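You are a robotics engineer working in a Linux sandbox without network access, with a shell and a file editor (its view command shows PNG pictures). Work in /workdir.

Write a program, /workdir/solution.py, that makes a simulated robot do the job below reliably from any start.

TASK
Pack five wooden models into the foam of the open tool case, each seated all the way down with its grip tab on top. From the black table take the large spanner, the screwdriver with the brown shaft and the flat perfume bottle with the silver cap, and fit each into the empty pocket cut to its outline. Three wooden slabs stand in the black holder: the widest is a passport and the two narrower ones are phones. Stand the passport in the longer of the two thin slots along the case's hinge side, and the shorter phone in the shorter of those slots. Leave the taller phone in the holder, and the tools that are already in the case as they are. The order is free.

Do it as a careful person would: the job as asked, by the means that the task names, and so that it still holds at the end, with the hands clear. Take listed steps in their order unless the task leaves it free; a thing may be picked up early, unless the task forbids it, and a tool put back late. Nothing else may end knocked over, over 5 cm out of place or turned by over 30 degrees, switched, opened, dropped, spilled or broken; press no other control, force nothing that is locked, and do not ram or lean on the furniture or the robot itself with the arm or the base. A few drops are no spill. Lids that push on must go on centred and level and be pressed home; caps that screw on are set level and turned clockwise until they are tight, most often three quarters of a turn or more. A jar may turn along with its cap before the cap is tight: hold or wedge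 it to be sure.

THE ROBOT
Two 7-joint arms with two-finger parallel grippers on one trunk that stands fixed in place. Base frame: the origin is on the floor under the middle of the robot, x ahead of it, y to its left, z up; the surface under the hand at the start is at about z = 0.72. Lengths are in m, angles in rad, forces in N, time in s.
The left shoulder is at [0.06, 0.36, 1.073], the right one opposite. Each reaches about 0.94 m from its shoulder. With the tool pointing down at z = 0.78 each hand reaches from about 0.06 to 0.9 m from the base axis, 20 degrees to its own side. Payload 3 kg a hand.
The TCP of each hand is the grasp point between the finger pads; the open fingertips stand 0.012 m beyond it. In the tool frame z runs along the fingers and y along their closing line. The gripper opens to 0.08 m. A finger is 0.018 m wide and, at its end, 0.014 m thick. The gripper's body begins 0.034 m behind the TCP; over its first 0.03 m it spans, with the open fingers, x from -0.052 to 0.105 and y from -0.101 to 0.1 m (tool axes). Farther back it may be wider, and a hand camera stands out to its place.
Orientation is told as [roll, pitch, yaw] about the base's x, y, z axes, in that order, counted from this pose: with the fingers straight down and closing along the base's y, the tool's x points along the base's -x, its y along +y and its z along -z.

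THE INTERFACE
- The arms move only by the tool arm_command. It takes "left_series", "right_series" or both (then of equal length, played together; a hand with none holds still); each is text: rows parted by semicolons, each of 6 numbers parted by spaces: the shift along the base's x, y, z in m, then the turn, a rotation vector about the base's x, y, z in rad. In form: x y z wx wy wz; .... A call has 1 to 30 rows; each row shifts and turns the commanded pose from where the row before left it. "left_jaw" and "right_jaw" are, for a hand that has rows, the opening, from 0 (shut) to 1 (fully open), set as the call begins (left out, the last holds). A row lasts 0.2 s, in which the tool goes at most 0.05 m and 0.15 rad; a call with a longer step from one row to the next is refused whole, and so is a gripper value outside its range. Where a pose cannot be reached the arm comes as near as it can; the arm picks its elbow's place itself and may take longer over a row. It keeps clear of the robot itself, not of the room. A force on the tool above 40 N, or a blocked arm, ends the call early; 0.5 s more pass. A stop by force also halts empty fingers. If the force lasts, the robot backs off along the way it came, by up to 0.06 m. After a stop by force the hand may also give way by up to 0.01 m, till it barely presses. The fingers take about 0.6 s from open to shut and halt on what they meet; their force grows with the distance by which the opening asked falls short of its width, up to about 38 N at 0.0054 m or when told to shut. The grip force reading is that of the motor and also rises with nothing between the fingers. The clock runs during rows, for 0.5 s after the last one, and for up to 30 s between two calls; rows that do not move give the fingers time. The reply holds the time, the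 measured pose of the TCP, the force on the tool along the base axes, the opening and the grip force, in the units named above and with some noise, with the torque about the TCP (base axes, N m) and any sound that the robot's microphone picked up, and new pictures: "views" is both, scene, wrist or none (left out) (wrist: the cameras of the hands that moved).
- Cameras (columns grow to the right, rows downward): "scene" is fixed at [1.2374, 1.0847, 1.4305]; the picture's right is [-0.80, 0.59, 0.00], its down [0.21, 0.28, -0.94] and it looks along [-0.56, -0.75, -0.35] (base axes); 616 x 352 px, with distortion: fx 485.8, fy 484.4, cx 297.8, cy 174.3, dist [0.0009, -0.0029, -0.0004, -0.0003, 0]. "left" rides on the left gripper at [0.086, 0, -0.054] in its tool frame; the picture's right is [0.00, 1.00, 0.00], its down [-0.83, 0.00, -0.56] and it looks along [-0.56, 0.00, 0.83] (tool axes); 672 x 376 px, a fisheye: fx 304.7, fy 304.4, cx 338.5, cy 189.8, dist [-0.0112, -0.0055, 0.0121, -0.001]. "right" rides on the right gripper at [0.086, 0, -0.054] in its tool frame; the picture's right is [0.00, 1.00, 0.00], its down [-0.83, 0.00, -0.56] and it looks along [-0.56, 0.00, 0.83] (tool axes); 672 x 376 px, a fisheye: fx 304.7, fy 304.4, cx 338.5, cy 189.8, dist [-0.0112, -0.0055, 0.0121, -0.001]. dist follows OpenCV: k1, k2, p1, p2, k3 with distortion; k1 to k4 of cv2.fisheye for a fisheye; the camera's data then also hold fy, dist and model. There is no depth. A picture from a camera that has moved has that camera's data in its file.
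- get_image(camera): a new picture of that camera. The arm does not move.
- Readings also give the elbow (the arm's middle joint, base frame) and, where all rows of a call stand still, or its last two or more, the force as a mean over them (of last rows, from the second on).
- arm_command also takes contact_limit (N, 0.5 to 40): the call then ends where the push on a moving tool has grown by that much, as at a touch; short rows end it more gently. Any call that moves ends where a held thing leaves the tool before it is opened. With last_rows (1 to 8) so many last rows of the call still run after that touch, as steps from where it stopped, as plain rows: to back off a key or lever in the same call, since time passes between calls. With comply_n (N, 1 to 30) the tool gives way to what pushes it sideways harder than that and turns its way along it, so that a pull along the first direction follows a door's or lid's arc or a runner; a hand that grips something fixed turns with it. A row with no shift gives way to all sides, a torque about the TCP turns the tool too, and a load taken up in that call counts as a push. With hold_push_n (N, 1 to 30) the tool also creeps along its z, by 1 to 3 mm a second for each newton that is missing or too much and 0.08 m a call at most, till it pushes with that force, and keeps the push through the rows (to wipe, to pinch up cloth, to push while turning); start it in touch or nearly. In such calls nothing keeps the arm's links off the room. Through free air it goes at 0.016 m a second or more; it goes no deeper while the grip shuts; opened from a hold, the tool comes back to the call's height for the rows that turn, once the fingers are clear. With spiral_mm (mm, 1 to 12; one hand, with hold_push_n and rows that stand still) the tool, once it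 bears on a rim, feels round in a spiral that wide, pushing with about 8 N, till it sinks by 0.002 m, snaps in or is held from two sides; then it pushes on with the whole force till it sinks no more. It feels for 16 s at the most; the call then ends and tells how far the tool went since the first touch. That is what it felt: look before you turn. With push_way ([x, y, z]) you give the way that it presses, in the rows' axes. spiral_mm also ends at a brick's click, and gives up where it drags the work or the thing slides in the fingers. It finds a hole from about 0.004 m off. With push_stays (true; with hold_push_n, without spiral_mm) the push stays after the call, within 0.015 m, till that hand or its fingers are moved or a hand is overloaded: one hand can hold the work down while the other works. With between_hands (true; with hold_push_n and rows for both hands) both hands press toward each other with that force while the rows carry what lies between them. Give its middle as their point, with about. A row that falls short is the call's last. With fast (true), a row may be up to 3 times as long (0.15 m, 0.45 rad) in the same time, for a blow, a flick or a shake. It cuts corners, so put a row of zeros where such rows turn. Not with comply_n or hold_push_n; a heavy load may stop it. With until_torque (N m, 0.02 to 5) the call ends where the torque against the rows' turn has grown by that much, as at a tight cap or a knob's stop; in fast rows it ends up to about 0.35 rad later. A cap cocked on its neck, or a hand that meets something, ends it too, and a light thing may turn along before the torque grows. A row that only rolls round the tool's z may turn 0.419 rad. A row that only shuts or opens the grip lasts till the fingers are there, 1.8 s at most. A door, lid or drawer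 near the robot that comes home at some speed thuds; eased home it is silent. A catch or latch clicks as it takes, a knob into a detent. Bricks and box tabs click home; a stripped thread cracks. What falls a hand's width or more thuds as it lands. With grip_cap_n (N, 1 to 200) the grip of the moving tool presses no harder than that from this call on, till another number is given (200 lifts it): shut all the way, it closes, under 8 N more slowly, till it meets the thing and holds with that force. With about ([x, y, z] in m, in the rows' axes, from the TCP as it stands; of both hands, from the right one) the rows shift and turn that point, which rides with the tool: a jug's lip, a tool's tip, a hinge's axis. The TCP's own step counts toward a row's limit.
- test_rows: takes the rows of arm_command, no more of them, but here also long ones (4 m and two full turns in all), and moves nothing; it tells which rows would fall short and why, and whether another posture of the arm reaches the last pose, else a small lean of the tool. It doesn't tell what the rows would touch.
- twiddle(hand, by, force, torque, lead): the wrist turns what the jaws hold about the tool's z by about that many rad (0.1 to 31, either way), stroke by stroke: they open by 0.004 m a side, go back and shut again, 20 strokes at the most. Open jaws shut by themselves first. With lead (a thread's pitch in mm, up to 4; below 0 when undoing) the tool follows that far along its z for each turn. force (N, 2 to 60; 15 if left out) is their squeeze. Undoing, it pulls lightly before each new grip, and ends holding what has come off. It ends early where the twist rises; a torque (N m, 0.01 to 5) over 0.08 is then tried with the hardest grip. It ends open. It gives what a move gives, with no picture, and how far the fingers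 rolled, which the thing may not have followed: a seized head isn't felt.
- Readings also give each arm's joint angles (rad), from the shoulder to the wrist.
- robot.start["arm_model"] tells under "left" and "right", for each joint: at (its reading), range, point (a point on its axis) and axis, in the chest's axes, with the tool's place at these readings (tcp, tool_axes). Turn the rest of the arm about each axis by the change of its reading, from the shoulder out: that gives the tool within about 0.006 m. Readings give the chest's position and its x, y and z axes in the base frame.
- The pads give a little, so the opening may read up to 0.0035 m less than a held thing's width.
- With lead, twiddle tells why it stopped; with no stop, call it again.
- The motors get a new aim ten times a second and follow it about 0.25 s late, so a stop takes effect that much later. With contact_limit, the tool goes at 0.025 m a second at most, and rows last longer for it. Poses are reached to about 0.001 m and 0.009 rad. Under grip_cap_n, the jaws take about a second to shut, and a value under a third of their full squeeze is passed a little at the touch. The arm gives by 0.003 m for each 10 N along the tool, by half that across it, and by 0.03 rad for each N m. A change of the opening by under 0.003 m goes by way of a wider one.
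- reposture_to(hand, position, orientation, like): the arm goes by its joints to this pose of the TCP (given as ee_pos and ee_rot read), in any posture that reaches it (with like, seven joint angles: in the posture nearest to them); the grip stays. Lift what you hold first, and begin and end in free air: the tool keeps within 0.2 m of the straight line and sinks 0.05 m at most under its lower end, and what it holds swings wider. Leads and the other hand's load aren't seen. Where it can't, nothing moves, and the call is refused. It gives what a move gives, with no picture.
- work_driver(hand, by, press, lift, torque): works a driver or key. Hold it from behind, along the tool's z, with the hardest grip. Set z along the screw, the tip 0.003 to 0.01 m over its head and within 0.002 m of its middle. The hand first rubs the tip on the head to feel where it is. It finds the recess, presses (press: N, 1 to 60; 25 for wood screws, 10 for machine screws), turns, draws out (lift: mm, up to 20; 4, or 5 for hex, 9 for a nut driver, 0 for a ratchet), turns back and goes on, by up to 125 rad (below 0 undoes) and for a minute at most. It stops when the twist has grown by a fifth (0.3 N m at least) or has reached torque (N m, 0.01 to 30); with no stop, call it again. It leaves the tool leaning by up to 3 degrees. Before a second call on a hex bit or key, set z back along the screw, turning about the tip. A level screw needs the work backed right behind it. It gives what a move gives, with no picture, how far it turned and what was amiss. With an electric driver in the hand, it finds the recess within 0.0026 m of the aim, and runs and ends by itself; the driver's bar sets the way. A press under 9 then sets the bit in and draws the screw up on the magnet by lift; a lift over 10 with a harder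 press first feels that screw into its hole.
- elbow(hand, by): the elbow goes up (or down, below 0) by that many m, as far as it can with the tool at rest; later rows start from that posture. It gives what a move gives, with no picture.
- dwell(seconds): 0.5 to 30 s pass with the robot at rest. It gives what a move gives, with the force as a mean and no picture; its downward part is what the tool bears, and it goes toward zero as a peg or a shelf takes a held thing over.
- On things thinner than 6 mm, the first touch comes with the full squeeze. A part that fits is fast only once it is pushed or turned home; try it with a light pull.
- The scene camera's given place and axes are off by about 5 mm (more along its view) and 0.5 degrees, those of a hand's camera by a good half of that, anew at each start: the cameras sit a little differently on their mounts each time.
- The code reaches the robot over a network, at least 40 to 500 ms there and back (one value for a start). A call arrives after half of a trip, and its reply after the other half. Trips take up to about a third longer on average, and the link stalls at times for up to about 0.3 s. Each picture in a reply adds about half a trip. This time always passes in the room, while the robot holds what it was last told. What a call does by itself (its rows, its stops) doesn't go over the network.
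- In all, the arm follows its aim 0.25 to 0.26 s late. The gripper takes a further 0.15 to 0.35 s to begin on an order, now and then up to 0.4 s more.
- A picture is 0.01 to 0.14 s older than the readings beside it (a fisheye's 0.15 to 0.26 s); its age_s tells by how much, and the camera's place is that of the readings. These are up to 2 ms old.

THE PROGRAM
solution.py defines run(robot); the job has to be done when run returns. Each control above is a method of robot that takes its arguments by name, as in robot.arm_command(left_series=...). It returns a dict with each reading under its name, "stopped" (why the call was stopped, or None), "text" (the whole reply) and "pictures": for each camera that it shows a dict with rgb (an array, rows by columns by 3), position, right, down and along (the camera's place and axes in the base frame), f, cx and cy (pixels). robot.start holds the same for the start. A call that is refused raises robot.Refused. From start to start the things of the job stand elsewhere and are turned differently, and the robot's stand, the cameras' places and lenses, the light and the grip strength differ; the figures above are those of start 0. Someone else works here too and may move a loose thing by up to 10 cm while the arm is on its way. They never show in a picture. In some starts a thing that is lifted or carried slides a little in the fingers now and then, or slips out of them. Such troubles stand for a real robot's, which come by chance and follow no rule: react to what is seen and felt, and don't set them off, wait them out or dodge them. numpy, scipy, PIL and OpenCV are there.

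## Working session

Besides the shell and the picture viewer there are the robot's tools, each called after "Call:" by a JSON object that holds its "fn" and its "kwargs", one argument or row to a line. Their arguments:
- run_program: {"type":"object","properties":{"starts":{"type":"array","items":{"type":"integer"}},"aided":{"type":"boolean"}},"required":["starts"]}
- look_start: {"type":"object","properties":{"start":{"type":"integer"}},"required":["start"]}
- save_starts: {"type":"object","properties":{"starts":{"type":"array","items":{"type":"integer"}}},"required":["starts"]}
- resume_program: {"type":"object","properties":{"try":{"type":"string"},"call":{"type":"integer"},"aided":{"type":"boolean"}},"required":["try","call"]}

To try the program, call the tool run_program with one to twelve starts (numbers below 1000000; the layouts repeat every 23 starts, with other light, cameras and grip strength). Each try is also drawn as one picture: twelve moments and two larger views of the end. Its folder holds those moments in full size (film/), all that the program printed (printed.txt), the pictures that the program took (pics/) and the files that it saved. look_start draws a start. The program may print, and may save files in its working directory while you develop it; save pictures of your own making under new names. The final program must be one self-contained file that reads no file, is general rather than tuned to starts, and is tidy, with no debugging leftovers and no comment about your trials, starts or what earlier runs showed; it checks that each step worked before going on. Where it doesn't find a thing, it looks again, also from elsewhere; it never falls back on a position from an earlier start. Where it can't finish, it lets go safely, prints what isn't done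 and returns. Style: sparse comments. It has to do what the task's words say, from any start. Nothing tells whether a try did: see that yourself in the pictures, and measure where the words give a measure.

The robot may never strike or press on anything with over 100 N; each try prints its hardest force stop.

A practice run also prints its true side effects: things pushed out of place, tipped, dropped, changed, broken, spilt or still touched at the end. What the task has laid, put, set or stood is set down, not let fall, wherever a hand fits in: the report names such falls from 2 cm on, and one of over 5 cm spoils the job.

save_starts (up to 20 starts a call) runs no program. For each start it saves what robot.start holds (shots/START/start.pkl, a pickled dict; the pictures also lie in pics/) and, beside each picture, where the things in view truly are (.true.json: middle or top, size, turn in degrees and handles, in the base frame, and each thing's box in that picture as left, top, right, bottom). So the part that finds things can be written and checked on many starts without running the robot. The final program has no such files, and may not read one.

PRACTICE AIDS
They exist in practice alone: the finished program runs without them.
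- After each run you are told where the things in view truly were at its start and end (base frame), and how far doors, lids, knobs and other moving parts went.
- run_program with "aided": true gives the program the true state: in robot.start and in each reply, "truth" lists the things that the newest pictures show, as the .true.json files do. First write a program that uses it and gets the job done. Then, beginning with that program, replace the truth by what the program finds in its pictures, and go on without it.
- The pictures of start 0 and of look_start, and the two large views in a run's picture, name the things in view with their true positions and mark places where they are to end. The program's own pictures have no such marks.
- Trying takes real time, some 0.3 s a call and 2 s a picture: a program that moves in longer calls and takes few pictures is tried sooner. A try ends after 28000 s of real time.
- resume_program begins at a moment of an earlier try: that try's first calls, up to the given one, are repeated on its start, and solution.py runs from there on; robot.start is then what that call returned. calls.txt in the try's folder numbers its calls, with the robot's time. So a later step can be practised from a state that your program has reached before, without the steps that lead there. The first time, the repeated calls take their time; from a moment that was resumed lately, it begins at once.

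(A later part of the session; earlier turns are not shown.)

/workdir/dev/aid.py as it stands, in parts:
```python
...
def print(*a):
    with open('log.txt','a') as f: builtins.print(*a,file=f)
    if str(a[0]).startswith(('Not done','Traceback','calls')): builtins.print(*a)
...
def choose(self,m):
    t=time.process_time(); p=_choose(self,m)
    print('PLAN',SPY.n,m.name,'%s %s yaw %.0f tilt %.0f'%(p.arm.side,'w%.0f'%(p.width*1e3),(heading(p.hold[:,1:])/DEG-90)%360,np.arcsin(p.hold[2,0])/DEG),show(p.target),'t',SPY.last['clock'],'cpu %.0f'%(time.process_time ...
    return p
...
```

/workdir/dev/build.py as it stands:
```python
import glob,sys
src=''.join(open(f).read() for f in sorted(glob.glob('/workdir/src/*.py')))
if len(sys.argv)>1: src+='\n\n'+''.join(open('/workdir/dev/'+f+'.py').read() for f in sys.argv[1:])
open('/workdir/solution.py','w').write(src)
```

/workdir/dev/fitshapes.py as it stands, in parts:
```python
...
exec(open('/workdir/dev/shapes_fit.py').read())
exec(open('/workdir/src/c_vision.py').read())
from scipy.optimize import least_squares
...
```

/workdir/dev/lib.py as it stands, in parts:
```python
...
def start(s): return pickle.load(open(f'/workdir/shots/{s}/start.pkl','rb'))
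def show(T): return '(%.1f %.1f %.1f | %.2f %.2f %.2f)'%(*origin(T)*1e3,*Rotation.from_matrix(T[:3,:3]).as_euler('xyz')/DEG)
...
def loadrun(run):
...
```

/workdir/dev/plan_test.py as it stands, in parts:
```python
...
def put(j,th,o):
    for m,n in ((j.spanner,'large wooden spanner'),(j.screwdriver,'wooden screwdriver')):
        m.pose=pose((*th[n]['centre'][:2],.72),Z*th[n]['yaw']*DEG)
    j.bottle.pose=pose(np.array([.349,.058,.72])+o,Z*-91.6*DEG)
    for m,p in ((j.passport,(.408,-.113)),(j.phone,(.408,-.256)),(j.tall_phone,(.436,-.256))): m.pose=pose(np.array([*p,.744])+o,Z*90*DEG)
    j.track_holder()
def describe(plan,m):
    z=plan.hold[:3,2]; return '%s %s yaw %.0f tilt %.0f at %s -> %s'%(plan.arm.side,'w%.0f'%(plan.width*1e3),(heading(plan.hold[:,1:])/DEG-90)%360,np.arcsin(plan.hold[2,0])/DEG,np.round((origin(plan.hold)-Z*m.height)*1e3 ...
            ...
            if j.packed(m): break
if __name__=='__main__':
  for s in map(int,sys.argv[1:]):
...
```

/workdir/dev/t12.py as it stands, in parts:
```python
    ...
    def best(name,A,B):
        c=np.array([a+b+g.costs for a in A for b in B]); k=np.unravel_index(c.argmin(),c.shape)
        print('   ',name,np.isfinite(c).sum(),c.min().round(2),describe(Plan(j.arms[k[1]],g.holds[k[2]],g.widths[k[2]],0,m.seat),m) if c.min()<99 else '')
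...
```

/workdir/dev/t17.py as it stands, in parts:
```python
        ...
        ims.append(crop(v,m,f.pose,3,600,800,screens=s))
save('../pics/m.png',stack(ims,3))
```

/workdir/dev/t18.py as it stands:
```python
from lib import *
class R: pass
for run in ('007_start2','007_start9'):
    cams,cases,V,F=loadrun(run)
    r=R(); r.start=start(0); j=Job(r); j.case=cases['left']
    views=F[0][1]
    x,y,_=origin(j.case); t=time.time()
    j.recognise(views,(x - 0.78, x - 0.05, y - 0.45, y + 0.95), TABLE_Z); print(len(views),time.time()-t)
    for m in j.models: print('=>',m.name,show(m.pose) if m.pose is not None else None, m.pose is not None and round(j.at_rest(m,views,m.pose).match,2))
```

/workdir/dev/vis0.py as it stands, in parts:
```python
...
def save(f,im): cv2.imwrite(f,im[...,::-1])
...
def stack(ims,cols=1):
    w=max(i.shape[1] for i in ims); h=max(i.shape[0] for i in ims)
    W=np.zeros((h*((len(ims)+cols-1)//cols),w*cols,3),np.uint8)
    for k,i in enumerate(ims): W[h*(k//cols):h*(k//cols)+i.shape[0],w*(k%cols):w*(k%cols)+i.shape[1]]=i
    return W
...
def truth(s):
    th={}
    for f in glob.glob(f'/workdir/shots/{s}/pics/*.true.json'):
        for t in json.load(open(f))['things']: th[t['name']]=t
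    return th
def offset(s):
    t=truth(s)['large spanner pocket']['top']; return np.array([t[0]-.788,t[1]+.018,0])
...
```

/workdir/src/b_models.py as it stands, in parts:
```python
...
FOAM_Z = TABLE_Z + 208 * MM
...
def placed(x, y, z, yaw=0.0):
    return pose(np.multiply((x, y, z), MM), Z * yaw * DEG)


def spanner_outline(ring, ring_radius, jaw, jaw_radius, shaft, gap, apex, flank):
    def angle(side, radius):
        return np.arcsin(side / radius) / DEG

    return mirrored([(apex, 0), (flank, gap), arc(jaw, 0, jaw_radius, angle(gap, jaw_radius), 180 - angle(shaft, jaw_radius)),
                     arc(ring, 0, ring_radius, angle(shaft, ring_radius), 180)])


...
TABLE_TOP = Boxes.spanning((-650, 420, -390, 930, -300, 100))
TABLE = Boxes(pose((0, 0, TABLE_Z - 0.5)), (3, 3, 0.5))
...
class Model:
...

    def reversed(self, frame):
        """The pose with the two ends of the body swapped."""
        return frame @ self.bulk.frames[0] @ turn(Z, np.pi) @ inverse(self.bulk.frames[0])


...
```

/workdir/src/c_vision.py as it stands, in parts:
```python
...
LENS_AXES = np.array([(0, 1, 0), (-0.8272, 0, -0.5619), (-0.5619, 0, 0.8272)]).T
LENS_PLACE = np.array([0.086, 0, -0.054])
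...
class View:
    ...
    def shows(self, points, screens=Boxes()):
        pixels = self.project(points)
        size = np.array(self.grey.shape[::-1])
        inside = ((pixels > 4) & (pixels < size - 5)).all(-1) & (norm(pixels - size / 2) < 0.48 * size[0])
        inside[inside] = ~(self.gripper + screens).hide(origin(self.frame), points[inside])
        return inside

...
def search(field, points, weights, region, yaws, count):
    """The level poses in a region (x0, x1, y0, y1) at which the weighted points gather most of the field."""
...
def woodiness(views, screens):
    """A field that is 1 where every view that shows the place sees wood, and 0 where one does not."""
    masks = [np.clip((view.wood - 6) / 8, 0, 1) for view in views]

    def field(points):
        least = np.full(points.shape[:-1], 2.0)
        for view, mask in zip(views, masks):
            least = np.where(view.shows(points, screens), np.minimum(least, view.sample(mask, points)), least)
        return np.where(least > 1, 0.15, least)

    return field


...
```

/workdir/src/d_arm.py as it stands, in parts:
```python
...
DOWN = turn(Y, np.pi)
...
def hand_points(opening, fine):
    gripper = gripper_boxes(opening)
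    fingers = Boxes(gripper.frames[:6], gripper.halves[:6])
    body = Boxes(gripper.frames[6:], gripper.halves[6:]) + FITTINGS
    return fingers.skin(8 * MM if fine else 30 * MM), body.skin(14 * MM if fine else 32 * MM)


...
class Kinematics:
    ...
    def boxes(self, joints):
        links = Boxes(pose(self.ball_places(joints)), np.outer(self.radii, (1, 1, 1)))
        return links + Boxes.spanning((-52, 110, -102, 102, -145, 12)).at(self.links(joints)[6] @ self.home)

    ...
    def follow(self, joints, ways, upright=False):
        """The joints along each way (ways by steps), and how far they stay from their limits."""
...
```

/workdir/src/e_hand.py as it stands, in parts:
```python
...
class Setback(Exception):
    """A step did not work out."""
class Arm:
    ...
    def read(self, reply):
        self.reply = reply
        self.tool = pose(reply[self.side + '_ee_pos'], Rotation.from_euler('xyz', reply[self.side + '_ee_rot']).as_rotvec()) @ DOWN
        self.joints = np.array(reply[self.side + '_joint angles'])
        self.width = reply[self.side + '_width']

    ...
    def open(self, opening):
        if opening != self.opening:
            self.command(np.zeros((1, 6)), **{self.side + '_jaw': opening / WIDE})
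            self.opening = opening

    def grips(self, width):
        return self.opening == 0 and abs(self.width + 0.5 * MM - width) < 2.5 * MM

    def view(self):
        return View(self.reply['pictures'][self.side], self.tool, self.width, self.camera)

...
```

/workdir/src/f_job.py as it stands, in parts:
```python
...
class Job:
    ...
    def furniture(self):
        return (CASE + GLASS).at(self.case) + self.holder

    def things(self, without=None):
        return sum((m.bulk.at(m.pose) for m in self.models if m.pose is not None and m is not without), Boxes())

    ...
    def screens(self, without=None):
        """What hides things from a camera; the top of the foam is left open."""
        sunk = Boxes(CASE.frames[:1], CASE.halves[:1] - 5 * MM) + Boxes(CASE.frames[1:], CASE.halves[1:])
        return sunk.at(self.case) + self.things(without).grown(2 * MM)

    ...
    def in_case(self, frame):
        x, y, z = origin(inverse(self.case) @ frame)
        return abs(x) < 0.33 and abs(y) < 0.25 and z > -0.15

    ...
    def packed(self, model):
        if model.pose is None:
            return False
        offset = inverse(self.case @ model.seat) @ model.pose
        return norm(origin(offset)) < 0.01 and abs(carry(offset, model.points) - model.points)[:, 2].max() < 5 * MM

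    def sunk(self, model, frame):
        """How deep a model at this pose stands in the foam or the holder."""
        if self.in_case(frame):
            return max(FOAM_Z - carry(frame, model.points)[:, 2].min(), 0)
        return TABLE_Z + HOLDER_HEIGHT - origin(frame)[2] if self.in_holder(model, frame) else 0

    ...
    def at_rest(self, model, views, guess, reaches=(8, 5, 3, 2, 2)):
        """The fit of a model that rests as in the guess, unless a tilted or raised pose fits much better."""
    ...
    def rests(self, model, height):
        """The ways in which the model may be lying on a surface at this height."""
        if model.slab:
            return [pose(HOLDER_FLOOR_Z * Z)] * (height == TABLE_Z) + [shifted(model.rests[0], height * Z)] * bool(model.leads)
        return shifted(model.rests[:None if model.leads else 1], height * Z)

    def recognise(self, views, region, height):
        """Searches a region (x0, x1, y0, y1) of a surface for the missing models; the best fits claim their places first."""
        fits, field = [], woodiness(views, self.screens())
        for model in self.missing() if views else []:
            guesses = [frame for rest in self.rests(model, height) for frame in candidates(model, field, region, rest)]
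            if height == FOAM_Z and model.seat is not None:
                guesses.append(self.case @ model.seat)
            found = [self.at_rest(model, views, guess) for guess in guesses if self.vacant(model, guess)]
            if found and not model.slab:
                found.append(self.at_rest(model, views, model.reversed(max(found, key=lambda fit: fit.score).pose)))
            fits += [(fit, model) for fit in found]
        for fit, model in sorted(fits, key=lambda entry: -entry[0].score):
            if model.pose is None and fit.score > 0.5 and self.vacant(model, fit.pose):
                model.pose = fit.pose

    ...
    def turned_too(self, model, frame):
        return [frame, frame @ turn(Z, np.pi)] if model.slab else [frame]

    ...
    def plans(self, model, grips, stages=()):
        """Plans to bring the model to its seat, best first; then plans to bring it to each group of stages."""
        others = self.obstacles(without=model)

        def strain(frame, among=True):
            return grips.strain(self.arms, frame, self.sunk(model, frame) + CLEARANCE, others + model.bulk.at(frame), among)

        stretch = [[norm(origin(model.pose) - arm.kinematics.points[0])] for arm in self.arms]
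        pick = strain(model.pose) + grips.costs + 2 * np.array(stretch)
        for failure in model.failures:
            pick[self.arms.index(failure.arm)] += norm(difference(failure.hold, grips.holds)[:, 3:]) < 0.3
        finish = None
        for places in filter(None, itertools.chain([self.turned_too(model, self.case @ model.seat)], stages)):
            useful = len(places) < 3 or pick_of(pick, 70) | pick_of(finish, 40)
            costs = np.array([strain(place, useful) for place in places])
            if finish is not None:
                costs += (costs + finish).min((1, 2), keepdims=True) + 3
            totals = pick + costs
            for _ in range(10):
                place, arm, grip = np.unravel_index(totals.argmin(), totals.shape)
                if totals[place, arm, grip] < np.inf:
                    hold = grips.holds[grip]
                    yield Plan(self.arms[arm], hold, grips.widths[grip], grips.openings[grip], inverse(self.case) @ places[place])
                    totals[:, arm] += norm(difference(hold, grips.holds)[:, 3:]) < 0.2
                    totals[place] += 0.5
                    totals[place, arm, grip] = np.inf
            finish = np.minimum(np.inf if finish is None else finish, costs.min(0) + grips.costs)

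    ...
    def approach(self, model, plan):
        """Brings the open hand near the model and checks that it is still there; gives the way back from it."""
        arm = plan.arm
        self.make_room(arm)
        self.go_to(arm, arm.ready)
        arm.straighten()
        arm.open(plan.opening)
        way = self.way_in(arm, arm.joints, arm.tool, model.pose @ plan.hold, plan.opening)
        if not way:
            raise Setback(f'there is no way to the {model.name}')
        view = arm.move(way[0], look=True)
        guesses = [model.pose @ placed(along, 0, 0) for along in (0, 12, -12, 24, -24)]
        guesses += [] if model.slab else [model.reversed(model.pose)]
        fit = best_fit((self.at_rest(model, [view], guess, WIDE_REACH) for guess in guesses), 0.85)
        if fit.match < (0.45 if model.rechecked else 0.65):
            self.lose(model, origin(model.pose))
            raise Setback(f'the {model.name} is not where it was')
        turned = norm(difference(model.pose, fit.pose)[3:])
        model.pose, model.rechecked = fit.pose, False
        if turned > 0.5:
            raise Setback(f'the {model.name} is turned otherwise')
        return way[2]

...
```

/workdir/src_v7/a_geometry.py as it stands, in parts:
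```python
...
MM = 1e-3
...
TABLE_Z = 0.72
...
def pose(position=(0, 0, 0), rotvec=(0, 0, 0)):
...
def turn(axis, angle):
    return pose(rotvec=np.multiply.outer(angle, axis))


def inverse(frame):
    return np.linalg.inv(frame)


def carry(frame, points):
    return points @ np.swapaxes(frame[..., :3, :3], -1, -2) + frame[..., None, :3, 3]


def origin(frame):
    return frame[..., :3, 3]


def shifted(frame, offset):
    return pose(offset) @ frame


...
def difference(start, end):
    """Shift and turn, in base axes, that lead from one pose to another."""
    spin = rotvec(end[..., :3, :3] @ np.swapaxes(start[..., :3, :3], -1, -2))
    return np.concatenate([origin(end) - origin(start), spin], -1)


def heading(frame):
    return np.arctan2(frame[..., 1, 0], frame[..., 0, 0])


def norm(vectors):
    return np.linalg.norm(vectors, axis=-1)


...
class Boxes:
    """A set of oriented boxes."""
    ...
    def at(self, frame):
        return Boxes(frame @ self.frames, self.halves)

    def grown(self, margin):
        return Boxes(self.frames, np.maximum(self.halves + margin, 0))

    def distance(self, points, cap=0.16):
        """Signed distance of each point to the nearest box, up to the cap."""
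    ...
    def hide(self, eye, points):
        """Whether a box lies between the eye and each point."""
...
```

```bash
cd /workdir && cat > dev/digest.py <<'E'
import sys,re,glob
for run in sys.argv[1:]:
  for d in sorted(glob.glob(f'/workdir/runs/{run}*')):
    print('\n==',d.split('/')[-1],end=' '); last=None
    for l in open(d+'/log.txt'):
        if l.startswith('FOUND'):
            m=re.match(r'FOUND (\d+) (\d+) (\S+) (.{8}) (\(.*?\)|None) \[(.*?)\] ?(.*)',l)
            sc=max(map(float,m[6].split(','))) if m[6] else 0
            e=re.search(r'\[(.*)\]',m[7]); err=max(abs(float(x)) for x in e[1].split()) if e else 0
            if last!=m[1]: print(f'\n F{m[1]}/{m[2]}v@{m[3]}',end=' '); last=m[1]
            print(m[4][-5:],'NONE' if m[5]=='None' else '',sc,'e%.0f'%err if err>2.5 else '',end=';')
        elif l.startswith('PLAN'):
            m=re.match(r'PLAN (\d+) (.*) (left|right) (w\d+) yaw (\S+) tilt (\S+) \((\S+) .* t (\S+) cpu (\S+)',l)
            print(f'\n P{m[1]} {m[2][-6:]} {m[3][0]} {m[4]} {m[6]}'+(' stage' if float(m[7])<-340 else '')+f' t{float(m[8]):.0f}'+(f' cpu{m[9]}' if int(m[9])>12 else ''),end='')
        elif l.startswith('SETBACK'): print(' !'+l[8:].strip()[:70],end='')
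        elif l.startswith('   SOUND'): print(' thud' if 'thud' in l else ' sound',end='')
        elif l.startswith('   STOP') and 'left the' not in l: print(' '+l.strip()[:60],end='')
        elif l.startswith('   feel'):
            v=l.split()
            if abs(float(v[5]))>3 or v[2]!='True': print(f' feel{v[1]}:{v[2][0]}{v[5]}',end='')
        elif l.startswith(('Not done','calls')): print('\n '+l.strip()[:130].split(' per ')[0],end='')
print()
E
python dev/digest.py 008 | grep -v '^ calls'
```

```text
== 008_start11 
 F19/6v@0.72 ottle  0.88 ;sport  0.88 ;phone  0.89 ;river  0.82 ;anner  0.88 ;phone  0.89 ;
 P19 bottle r w7 20 t76
== 008_start12 
 F18/6v@0.72 ottle NONE 0.33 ;sport NONE 0.64 ;phone  0.82 ;river  0.85 ;anner  0.85 ;phone  0.83 ;
 F20/2v@0.93 ottle NONE 0.23 ;sport NONE 0.24 ;
 F28/12v@0.72 ottle  0.83 ;sport  0.82 ;
 P28 bottle r w7 20 t148
== 008_start13 
 F18/6v@0.72 ottle  0.76 ;sport  0.81 ;phone  0.85 ;river  0.55 e8;anner  0.82 ;phone  0.89 ;
 P18 bottle r w7 20 t75
== 008_start14 
 F19/6v@0.72 ottle  0.91 ;sport  0.87 ;phone  0.77 ;river  0.88 ;anner  0.93 ;phone  0.83 ;
 P19 bottle r w7 20 t73
== 008_start18 
 F18/6v@0.72 ottle  0.85 ;sport  0.73 ;phone  0.85 ;river  0.87 ;anner  0.94 ;phone  0.82 ;
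 P18 bottle r w7 20 t81
== 008_start20 
 F18/6v@0.72 ottle  0.89 ;sport  0.9 ;phone  0.82 ;river  0.88 ;anner  0.94 ;phone  0.92 ;
 P18 bottle l w7 -20 t83
== 008_start21 
 F18/6v@0.72 ottle  0.87 ;sport  0.86 ;phone  0.85 ;river  0.87 ;anner  0.93 ;phone  0.96 ;
 P18 bottle r w7 20 t72
== 008_start9 
 F18/6v@0.72 ottle  0.93 ;sport  0.87 ;phone  0.83 ;river  0.88 ;anner  0.91 ;phone  0.85 ;
 P18 bottle r w7 20 t78
```

```bash
cd /workdir/dev && cat > t19.py <<'E'
from lib import *
ims=[]
for run in sys.argv[1:]:
  cams,cases,V,F=loadrun(run)
  for v in F[0][1]:
    im=v.picture['rgb'].copy(); m=np.clip((v.wood - 6) / 8, 0, 1)[...,None]
    im=(im*(1-.5*m)+.5*m*np.array([0,255,0])).astype(np.uint8)
    cv2.putText(im,'%s %d %s g%.2f'%(run,v.call,v.h,v.camera.blue_gain),(4,16),0,.6,(255,255,0))
    ims+=[im]
save('../pics/m.png',cv2.resize(stack(ims,3),None,fx=.7,fy=.7,interpolation=cv2.INTER_AREA))
E
python t19.py 008_start12 008_start13
```

```text
(no output)
```

View /workdir/pics/m.png

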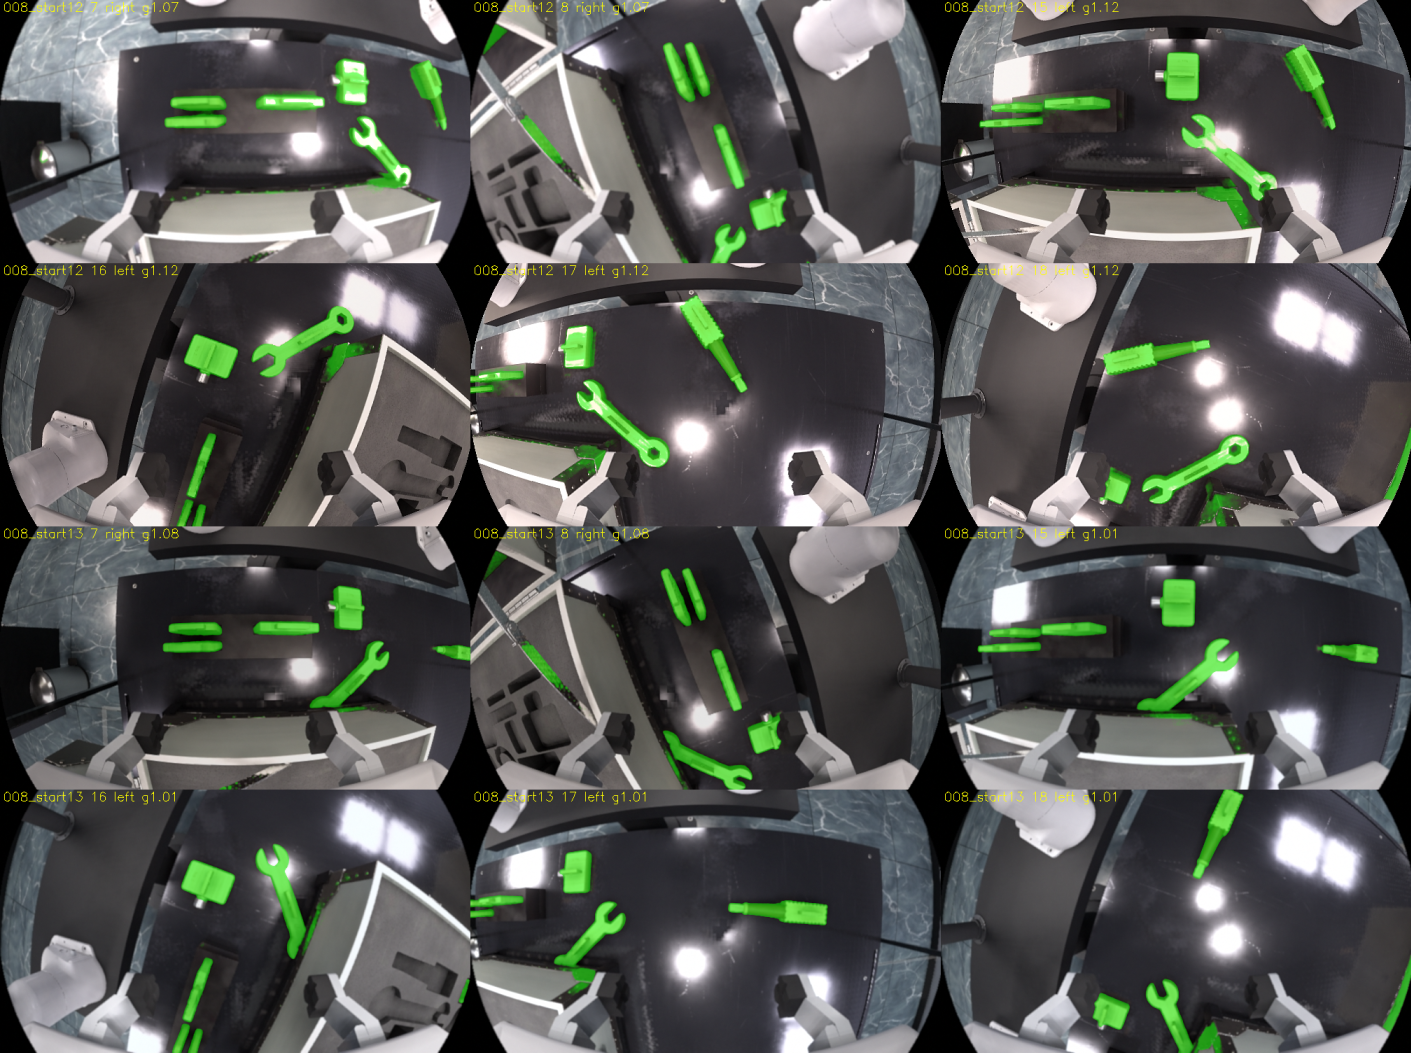

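```bash
cd /workdir && cat > dev/edit.py <<'E'
class Edit:
    def __init__(s,f): s.f='/workdir/'+f; s.s=open(s.f).read()
    def __enter__(s): return s
    def __exit__(s,t,*a):
        if t is None: open(s.f,'w').write(s.s)
    def sub(s,a,b):
        assert s.s.count(a)==1,(s.s.count(a),a); s.s=s.s.replace(a,b)
    def block(s,start,end,new):
        a=s.s.index(start); b=s.s.index(end,a) if end else len(s.s); s.s=s.s[:a]+new+s.s[b:]
E
cd dev && python - <<'E'
from edit import *
with Edit('src/c_vision.py') as e:
    e.sub("masks = [np.clip((view.wood - 6) / 8, 0, 1) for view in views]",
          "masks = [np.maximum(np.clip((view.wood - 6) / 8, 0, 1), np.clip((view.grey - 190) / 40, 0, 0.7)) for view in views]")
    e.sub('''sees wood, and 0 where one does not."""''','''sees wood, and 0 where one does not; glare may be wood."""''')
with Edit('src/b_models.py') as e:
    e.block('    def reversed(','\n\ndef spanner','''    def lookalikes(self, frame):
        """Poses that a fit may take for this one: shifted lengthwise, or with the two ends of the body swapped."""
        swapped = self.bulk.frames[0] @ turn(Z, np.pi) @ inverse(self.bulk.frames[0])
        return [frame @ placed(along, 0, 0) for along in (10, -10, 20, -20)] + [frame @ swapped] * (not self.slab)
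''')
with Edit('src/f_job.py') as e:
    e.sub('''            if found and not model.slab:
                found.append(self.at_rest(model, views, model.reversed(max(found, key=lambda fit: fit.score).pose)))
''','''            best = max(found, key=lambda fit: fit.score, default=None)
            if best and 0.3 < best.score < 0.85:
                found += [self.at_rest(model, views, guess) for guess in model.lookalikes(best.pose)]
''')
    e.sub('''        guesses = [model.pose @ placed(along, 0, 0) for along in (0, 12, -12, 24, -24)]
        guesses += [] if model.slab else [model.reversed(model.pose)]
''','''        guesses = [model.pose, *model.lookalikes(model.pose)]
''')
E
sed -i "s/for run in ('007_start2','007_start9'):/for run in sys.argv[1:]:/" t18.py
cat > mock.py <<'E'
"""Kinematic stand-in: exercises the job logic with ideal vision. usage: mock.py layout [slip-rate] [seed] [nasty]"""
import lib
from lib import *
from plan_test import put, describe
import importlib
REAL=dict(move=None)
exec(compile(open('/workdir/src/e_hand.py').read(),'/workdir/src/e_hand.py','exec'),lib.__dict__)
class Refused(Exception): pass
class Mock:
    Refused=Refused
    def __init__(s,layout,rate=0,seed=0,nasty=0.0):
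        s.start=start(layout); s.rate=rate; s.rnd=np.random.default_rng(seed); s.nasty=nasty
        w=s.w=lib.Job(s); o=offset(layout); w.case=pose(np.array([.913,-.077,.928])+o); w.wary=False
        put(w,truth(layout),o); s.arms={a.side:a for a in w.arms}; s.held={}; s.clock=0; s.n=0; s.slots=[m.pose for m in (w.passport,w.phone)]; s.hits=0; s.slips=0
    def reply(s,stopped=None,views=()):
        r=dict(stopped=stopped,text='',clock=s.clock,pictures={}); s.n+=1; s.clock+=.8
        for h,a in s.arms.items():
            r[h+'_ee_pos']=origin(a.tool).copy(); r[h+'_ee_rot']=Rotation.from_matrix((a.tool@inverse(DOWN))[:3,:3]).as_euler('xyz'); r[h+'_joint angles']=a.joints.copy(); r[h+'_width']=a.width
            if h in views:
                ax=a.tool[:3,:3]@LENS_AXES; r['pictures'][h]=dict(s.start['pictures'][h],right=ax[:,0],down=ax[:,1],along=ax[:,2])
        return r
    def gap(s,m):
        w=s.w; P=carry(m.pose,m.points)
        for seat in [*w.turned_too(m,w.case@m.seat),*[f for p in s.slots for f in w.turned_too(m,p) if m.slab]]:
            d=difference(seat,m.pose)
            if norm(d[:2])<.006 and norm(d[3:])<.06: return d[2]
        return (TABLE+w.furniture()+w.things(m)).distance(P).min()
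    def drop(s,m,at=None,rest=None):
        w=s.w; c=carry(m.pose,m.middle[None])[0] if at is None else at
        if at is None and w.sunk(m,m.pose)>.01:
            m.pose=shifted(m.pose,-s.gap(m)*Z); return
        for k in range(400):
            r=rest if rest is not None else m.rests[s.rnd.integers(len(m.rests))] if m.slab or s.rnd.random()<s.nasty else m.rests[0]
            p=c+s.rnd.normal(0,.02+k*.0005,3); z=FOAM_Z if w.in_case(pose((*p[:2],FOAM_Z))) else TABLE_Z
            T=pose((*p[:2],z),Z*(heading(m.pose)+s.rnd.normal(0,1.0)))@r
            if (w.furniture()+w.things(m)).distance(carry(shifted(T,3*MM*Z),m.points)).min()>2*MM and TABLE_TOP.distance(carry(inverse(w.case)@T,m.middle[None]))[0]<0: break
        m.pose=T; print('   dropped',m.name,show(inverse(w.case)@T))
    def arm_command(s,views='none',contact_limit=None,**k):
        stopped=None
        for h,a in s.arms.items():
            if h+'_series' not in k: continue
            rows=np.array([r.split() for r in k[h+'_series'].split(';')],float); side=h
            if len(rows)>30 or norm(rows[:,:3]).max()>.05 or norm(rows[:,3:]).max()>.15: print('REFUSED'); raise Refused('step')
            if h+'_jaw' in k:
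                a.width=k[h+'_jaw']*.08
                if not 0<=k[h+'_jaw']<=1: print('REFUSED'); raise Refused('jaw')
                if a.width==0:
                    for m in s.w.models:
                        for line,width,_ in m.pinches:
                            P=np.array(list(itertools.product((-8,0,8),np.arange(-40,40.1,.25),(0,6,11))))*MM
                            ins=P[m.bulk.at(m.pose).distance(carry(a.tool,P))<0]
                            if len(ins) and abs(abs((m.pose[:3,:3]@line)@a.tool[:3,1])-1)<.01 and abs(np.ptp(ins[:,1])-width*MM)<4*MM: a.width=width*MM-.3*MM; s.held[h]=m,inverse(a.tool)@m.pose
                elif h in s.held:
                    m=s.held.pop(h)[0]
                    if all(m is not x[0] for x in s.held.values()):
                        g=s.gap(m)
                        if g>.004: print('   LET FALL',m.name,round(g,3)); s.drop(m)
            for row in rows:
                T=pose(rotvec=row[3:])@a.tool; T[:3,3]=origin(a.tool)+row[:3]; s.clock+=.2
                tr,pl=a.kinematics.follow(a.joints,np.array([[T,T]]))
                if pl.min()<0: print('   LIMIT',h); stopped='blocked'; break
                a.joints,a.tool=tr[0,-1],T
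                m=s.held[h][0] if h in s.held else None
                if m: m.pose=T@s.held[h][1]
                o=s.arms['left' if h=='right' else 'right']
                ob=TABLE+s.w.furniture()+s.w.things(m)
                room=min(a.kinematics.room(a.joints,ob+o.kinematics.boxes(o.joints).grown(-.02))+.006,min(ob.distance(carry(T,p)).min() for p in hand_points(round(a.width+.0004,3),True)))
                if room<-.001: print('   COLLISION',s.n,h,round(room,4)); s.hits+=1
                if m:
                    g=s.gap(m)
                    if g<=0 and contact_limit and row[2]<0:
                        a.tool=shifted(T,-g*Z); m.pose=a.tool@s.held[h][1]; stopped='touch'; break
                    if g<-.002: print('   LOAD HITS',s.n,m.name,round(g,4)); s.hits+=1
                    if g>.003 and abs(row).max()>0 and s.rnd.random()<s.rate:
                        del s.held[h]; a.width=0; s.slips+=1; s.drop(m); stopped='left the tool'; break
        return s.reply(stopped,[side] if views=='wrist' else [])
    def reposture_to(s,hand,position,orientation,like):
        a=s.arms[hand]; a.joints=np.array(like); a.tool=pose(position)@DOWN; s.clock+=3; return s.reply()
def near(m,T,guess,d=.03,a=.3):
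    for F in R.w.turned_too(m,T):
        if norm(carry(F,m.middle[None])-carry(guess,m.middle[None]))[0]<d and norm(difference(F,guess)[3:])<a: return F
class FakeFit(lib.Fit):
    def __init__(s,views,shape,guess,*a,**k):
        s.count=200
        if shape is lib.FOAM: s.pose,s.match=R.w.case,.9; return
        m=next(m for m in R.w.models if m.name==shape.name); F=near(m,m.pose,guess)
        seen=any(v.shows(carry(m.pose,m.points),k.get('screens',Boxes())).mean()>.1 for v in views)
        s.pose,s.match=(F,.9) if F is not None and seen else (guess,.15)
def fake_candidates(model,field,region,rest):
    m=next(m for m in R.w.models if m.name==model.name); x,y,_=carry(m.pose,m.middle[None])[0]
    return [m.pose] if region[0]<x<region[1] and region[2]<y<region[3] and abs(origin(m.pose)-origin(rest))[2]<.06 else []
lib.Fit=FakeFit; lib.candidates=fake_candidates; lib.find_case=lambda v:R.w.case
_choose=lib.Job.choose
def choose(self,m):
    t=time.time(); p=_choose(self,m); print('PLAN',m.name[-8:],describe(p,m),'t%.0f cpu%.0f'%(R.clock,time.time()-t),flush=True); return p
lib.Job.choose=choose
def setback(self,*a): Exception.__init__(self,*a); print('  SETBACK',a[0],flush=True)
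lib.Setback.__init__=setback
def make(*a):
    global R
    R=Mock(*a); return R
if __name__=='__main__':
    a=[eval(x) for x in sys.argv[1:]]; make(*a); t=time.time()
    lib.run(R); print('END',a,[R.w.packed(m) for m in R.w.to_pack],'calls',R.n,'clock %.0f'%R.clock,'slips',R.slips,'hits',R.hits,'cpu %.0f'%(time.time()-t))
E
export OMP_NUM_THREADS=1; (python t18.py 008_start12 008_start13 > /tmp/a.txt 2>&1 & timeout 500 python mock.py 9 > /tmp/b.txt 2>&1; wait); cat /tmp/a.txt; tail -30 /tmp/b.txt
```

```text
6 20.558977127075195
=> perfume bottle (299.2 -41.9 720.1 | -0.04 0.07 -91.67) 0.8
=> passport (360.0 -212.4 743.6 | -0.68 0.09 90.09) 0.8
=> short phone (359.3 -356.6 744.0 | -0.55 0.01 89.49) 0.85
=> screwdriver (313.0 290.8 719.4 | 0.03 -0.08 31.51) 0.85
=> large spanner (478.2 79.1 719.6 | -0.04 0.10 -129.72) 0.87
=> tall phone (385.2 -356.5 744.0 | 0.34 -0.01 89.82) 0.83
6 21.586891412734985
=> perfume bottle (299.1 -42.6 720.7 | 0.01 -0.03 -91.44) 0.76
=> passport (360.2 -212.7 743.8 | -0.88 0.06 90.27) 0.82
=> short phone (357.6 -356.6 744.0 | -0.01 0.03 89.39) 0.87
=> screwdriver (395.6 432.4 719.9 | -0.01 0.04 -93.49) 0.74
=> large spanner (474.0 -16.9 720.3 | 0.07 -0.01 130.11) 0.82
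=> tall phone (385.7 -356.8 743.9 | -0.06 0.07 89.56) 0.86
PLAN e bottle right w7 yaw 180 tilt 20 at [-11.   2.  -3.] -> seat t68 cpu2
PLAN passport right w7 yaw 0 tilt 5 at [ 0.  0. -5.] -> seat t105 cpu3
PLAN rt phone left w41 yaw 90 tilt 20 at [ 0.  2. -2.] -> STAGE (-505.0 -36.0 -184.0 | 0.00 0.00 90.00) t137 cpu9
  SETBACK the fingers missed the short phone
PLAN rt phone left w41 yaw 270 tilt -20 at [ 0.  2. -2.] -> STAGE (-505.0 -36.0 -184.0 | 0.00 0.00 90.00) t166 cpu9
PLAN rt phone right w7 yaw 0 tilt 10 at [ 1.  0. -3.] -> seat t199 cpu3
PLAN ewdriver left w7 yaw 0 tilt 30 at [-59.   0.  -3.] -> seat t240 cpu2
PLAN  spanner left w64 yaw 0 tilt -0 at [-98.   0. -22.] -> STAGE (-471.3 379.2 -208.0 | 0.00 0.00 -150.00) t280 cpu9
PLAN  spanner right w7 yaw 180 tilt 5 at [-0.  0. -5.] -> seat t313 cpu2
END [9] [np.True_, np.True_, np.True_, np.True_, np.True_] calls 128 clock 362 slips 0 hits 0 cpu 64
```

```bash
cd /workdir/dev && python - <<'E'
from edit import *
with Edit('src/f_job.py') as e:
    e.sub('''        for failure in model.failures:
''','''        eyes, screens = carry(model.pose @ grips.holds, LENS_PLACE[None])[:, 0], self.screens(model)
        marks = carry(model.pose, np.random.default_rng(0).permutation(model.points))
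        pick += 3 * np.mean([screens.hide(mark, eyes) for mark in marks[self.holder.distance(marks) > 0][:12]], 0)
        for failure in model.failures:
''')
E
export OMP_NUM_THREADS=1; (timeout 560 python mock.py 12 0.004 1 > /tmp/a.txt 2>&1 & timeout 560 python mock.py 18 0.004 2 > /tmp/b.txt 2>&1; wait); cut -c1-120 /tmp/a.txt | tail -32; tail -32 /tmp/b.txt | cut -c1-120
```

```text
PLAN e bottle right w7 yaw 180 tilt 20 at [-11.   2.  -3.] -> seat t68 cpu2
PLAN passport right w7 yaw 0 tilt 20 at [ 2.  0. -3.] -> seat t105 cpu2
PLAN rt phone left w41 yaw 270 tilt -20 at [ 0.  2. -2.] -> STAGE (-505.0 -36.0 -184.0 | 0.00 0.00 90.00) t137 cpu5
PLAN rt phone right w7 yaw 0 tilt 20 at [ 2.  0. -2.] -> seat t175 cpu2
PLAN ewdriver right w7 yaw 0 tilt 10 at [-62.   0.  -4.] -> seat t216 cpu1
PLAN  spanner left w67 yaw 0 tilt 10 at [102.   0. -21.] -> STAGE (-529.2 381.3 -208.0 | 0.00 0.00 60.00) t254 cpu8
PLAN  spanner right w7 yaw 0 tilt -0 at [-0.  0. -6.] -> seat t298 cpu2
   dropped large spanner (-325.3 286.3 -208.0 | 0.00 0.00 2.13)
  SETBACK left the tool
PLAN  spanner left w56 yaw 270 tilt -30 at [ 0.  3. -3.] -> STAGE (-530.0 318.5 -208.0 | 0.00 0.00 -90.00) t338 cpu8
PLAN  spanner right w7 yaw 180 tilt -0 at [ 0. -0. -6.] -> seat t369 cpu2
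END [12, 0.004, 1] [np.True_, np.True_, np.True_, np.True_, np.True_] calls 148 clock 414 slips 1 hits 0 cpu 56
PLAN e bottle right w7 yaw 180 tilt 20 at [-11.   2.  -3.] -> seat t68 cpu1
PLAN passport right w7 yaw 0 tilt 5 at [ 0.  0. -5.] -> seat t104 cpu2
PLAN rt phone left w41 yaw 270 tilt -20 at [ 0.  2. -2.] -> STAGE (-505.0 -36.0 -184.0 | 0.00 0.00 90.00) t136 cpu6
PLAN rt phone right w7 yaw 0 tilt 10 at [ 1.  0. -3.] -> seat t178 cpu2
  SETBACK left the tool
PLAN rt phone right w7 yaw 0 tilt 10 at [ 1.  0. -3.] -> seat t201 cpu2
PLAN ewdriver right w7 yaw 0 tilt 30 at [-59.   0.  -3.] -> seat t234 cpu1
PLAN  spanner left w56 yaw 90 tilt 45 at [0. 8. 1.] -> seat t273 cpu2
END [18, 0.004, 2] [np.True_, np.True_, np.True_, np.True_, np.True_] calls 115 clock 332 slips 1 hits 0 cpu 33
```

```bash
cd /workdir && python dev/build.py aid
```

```text
(no output)
```

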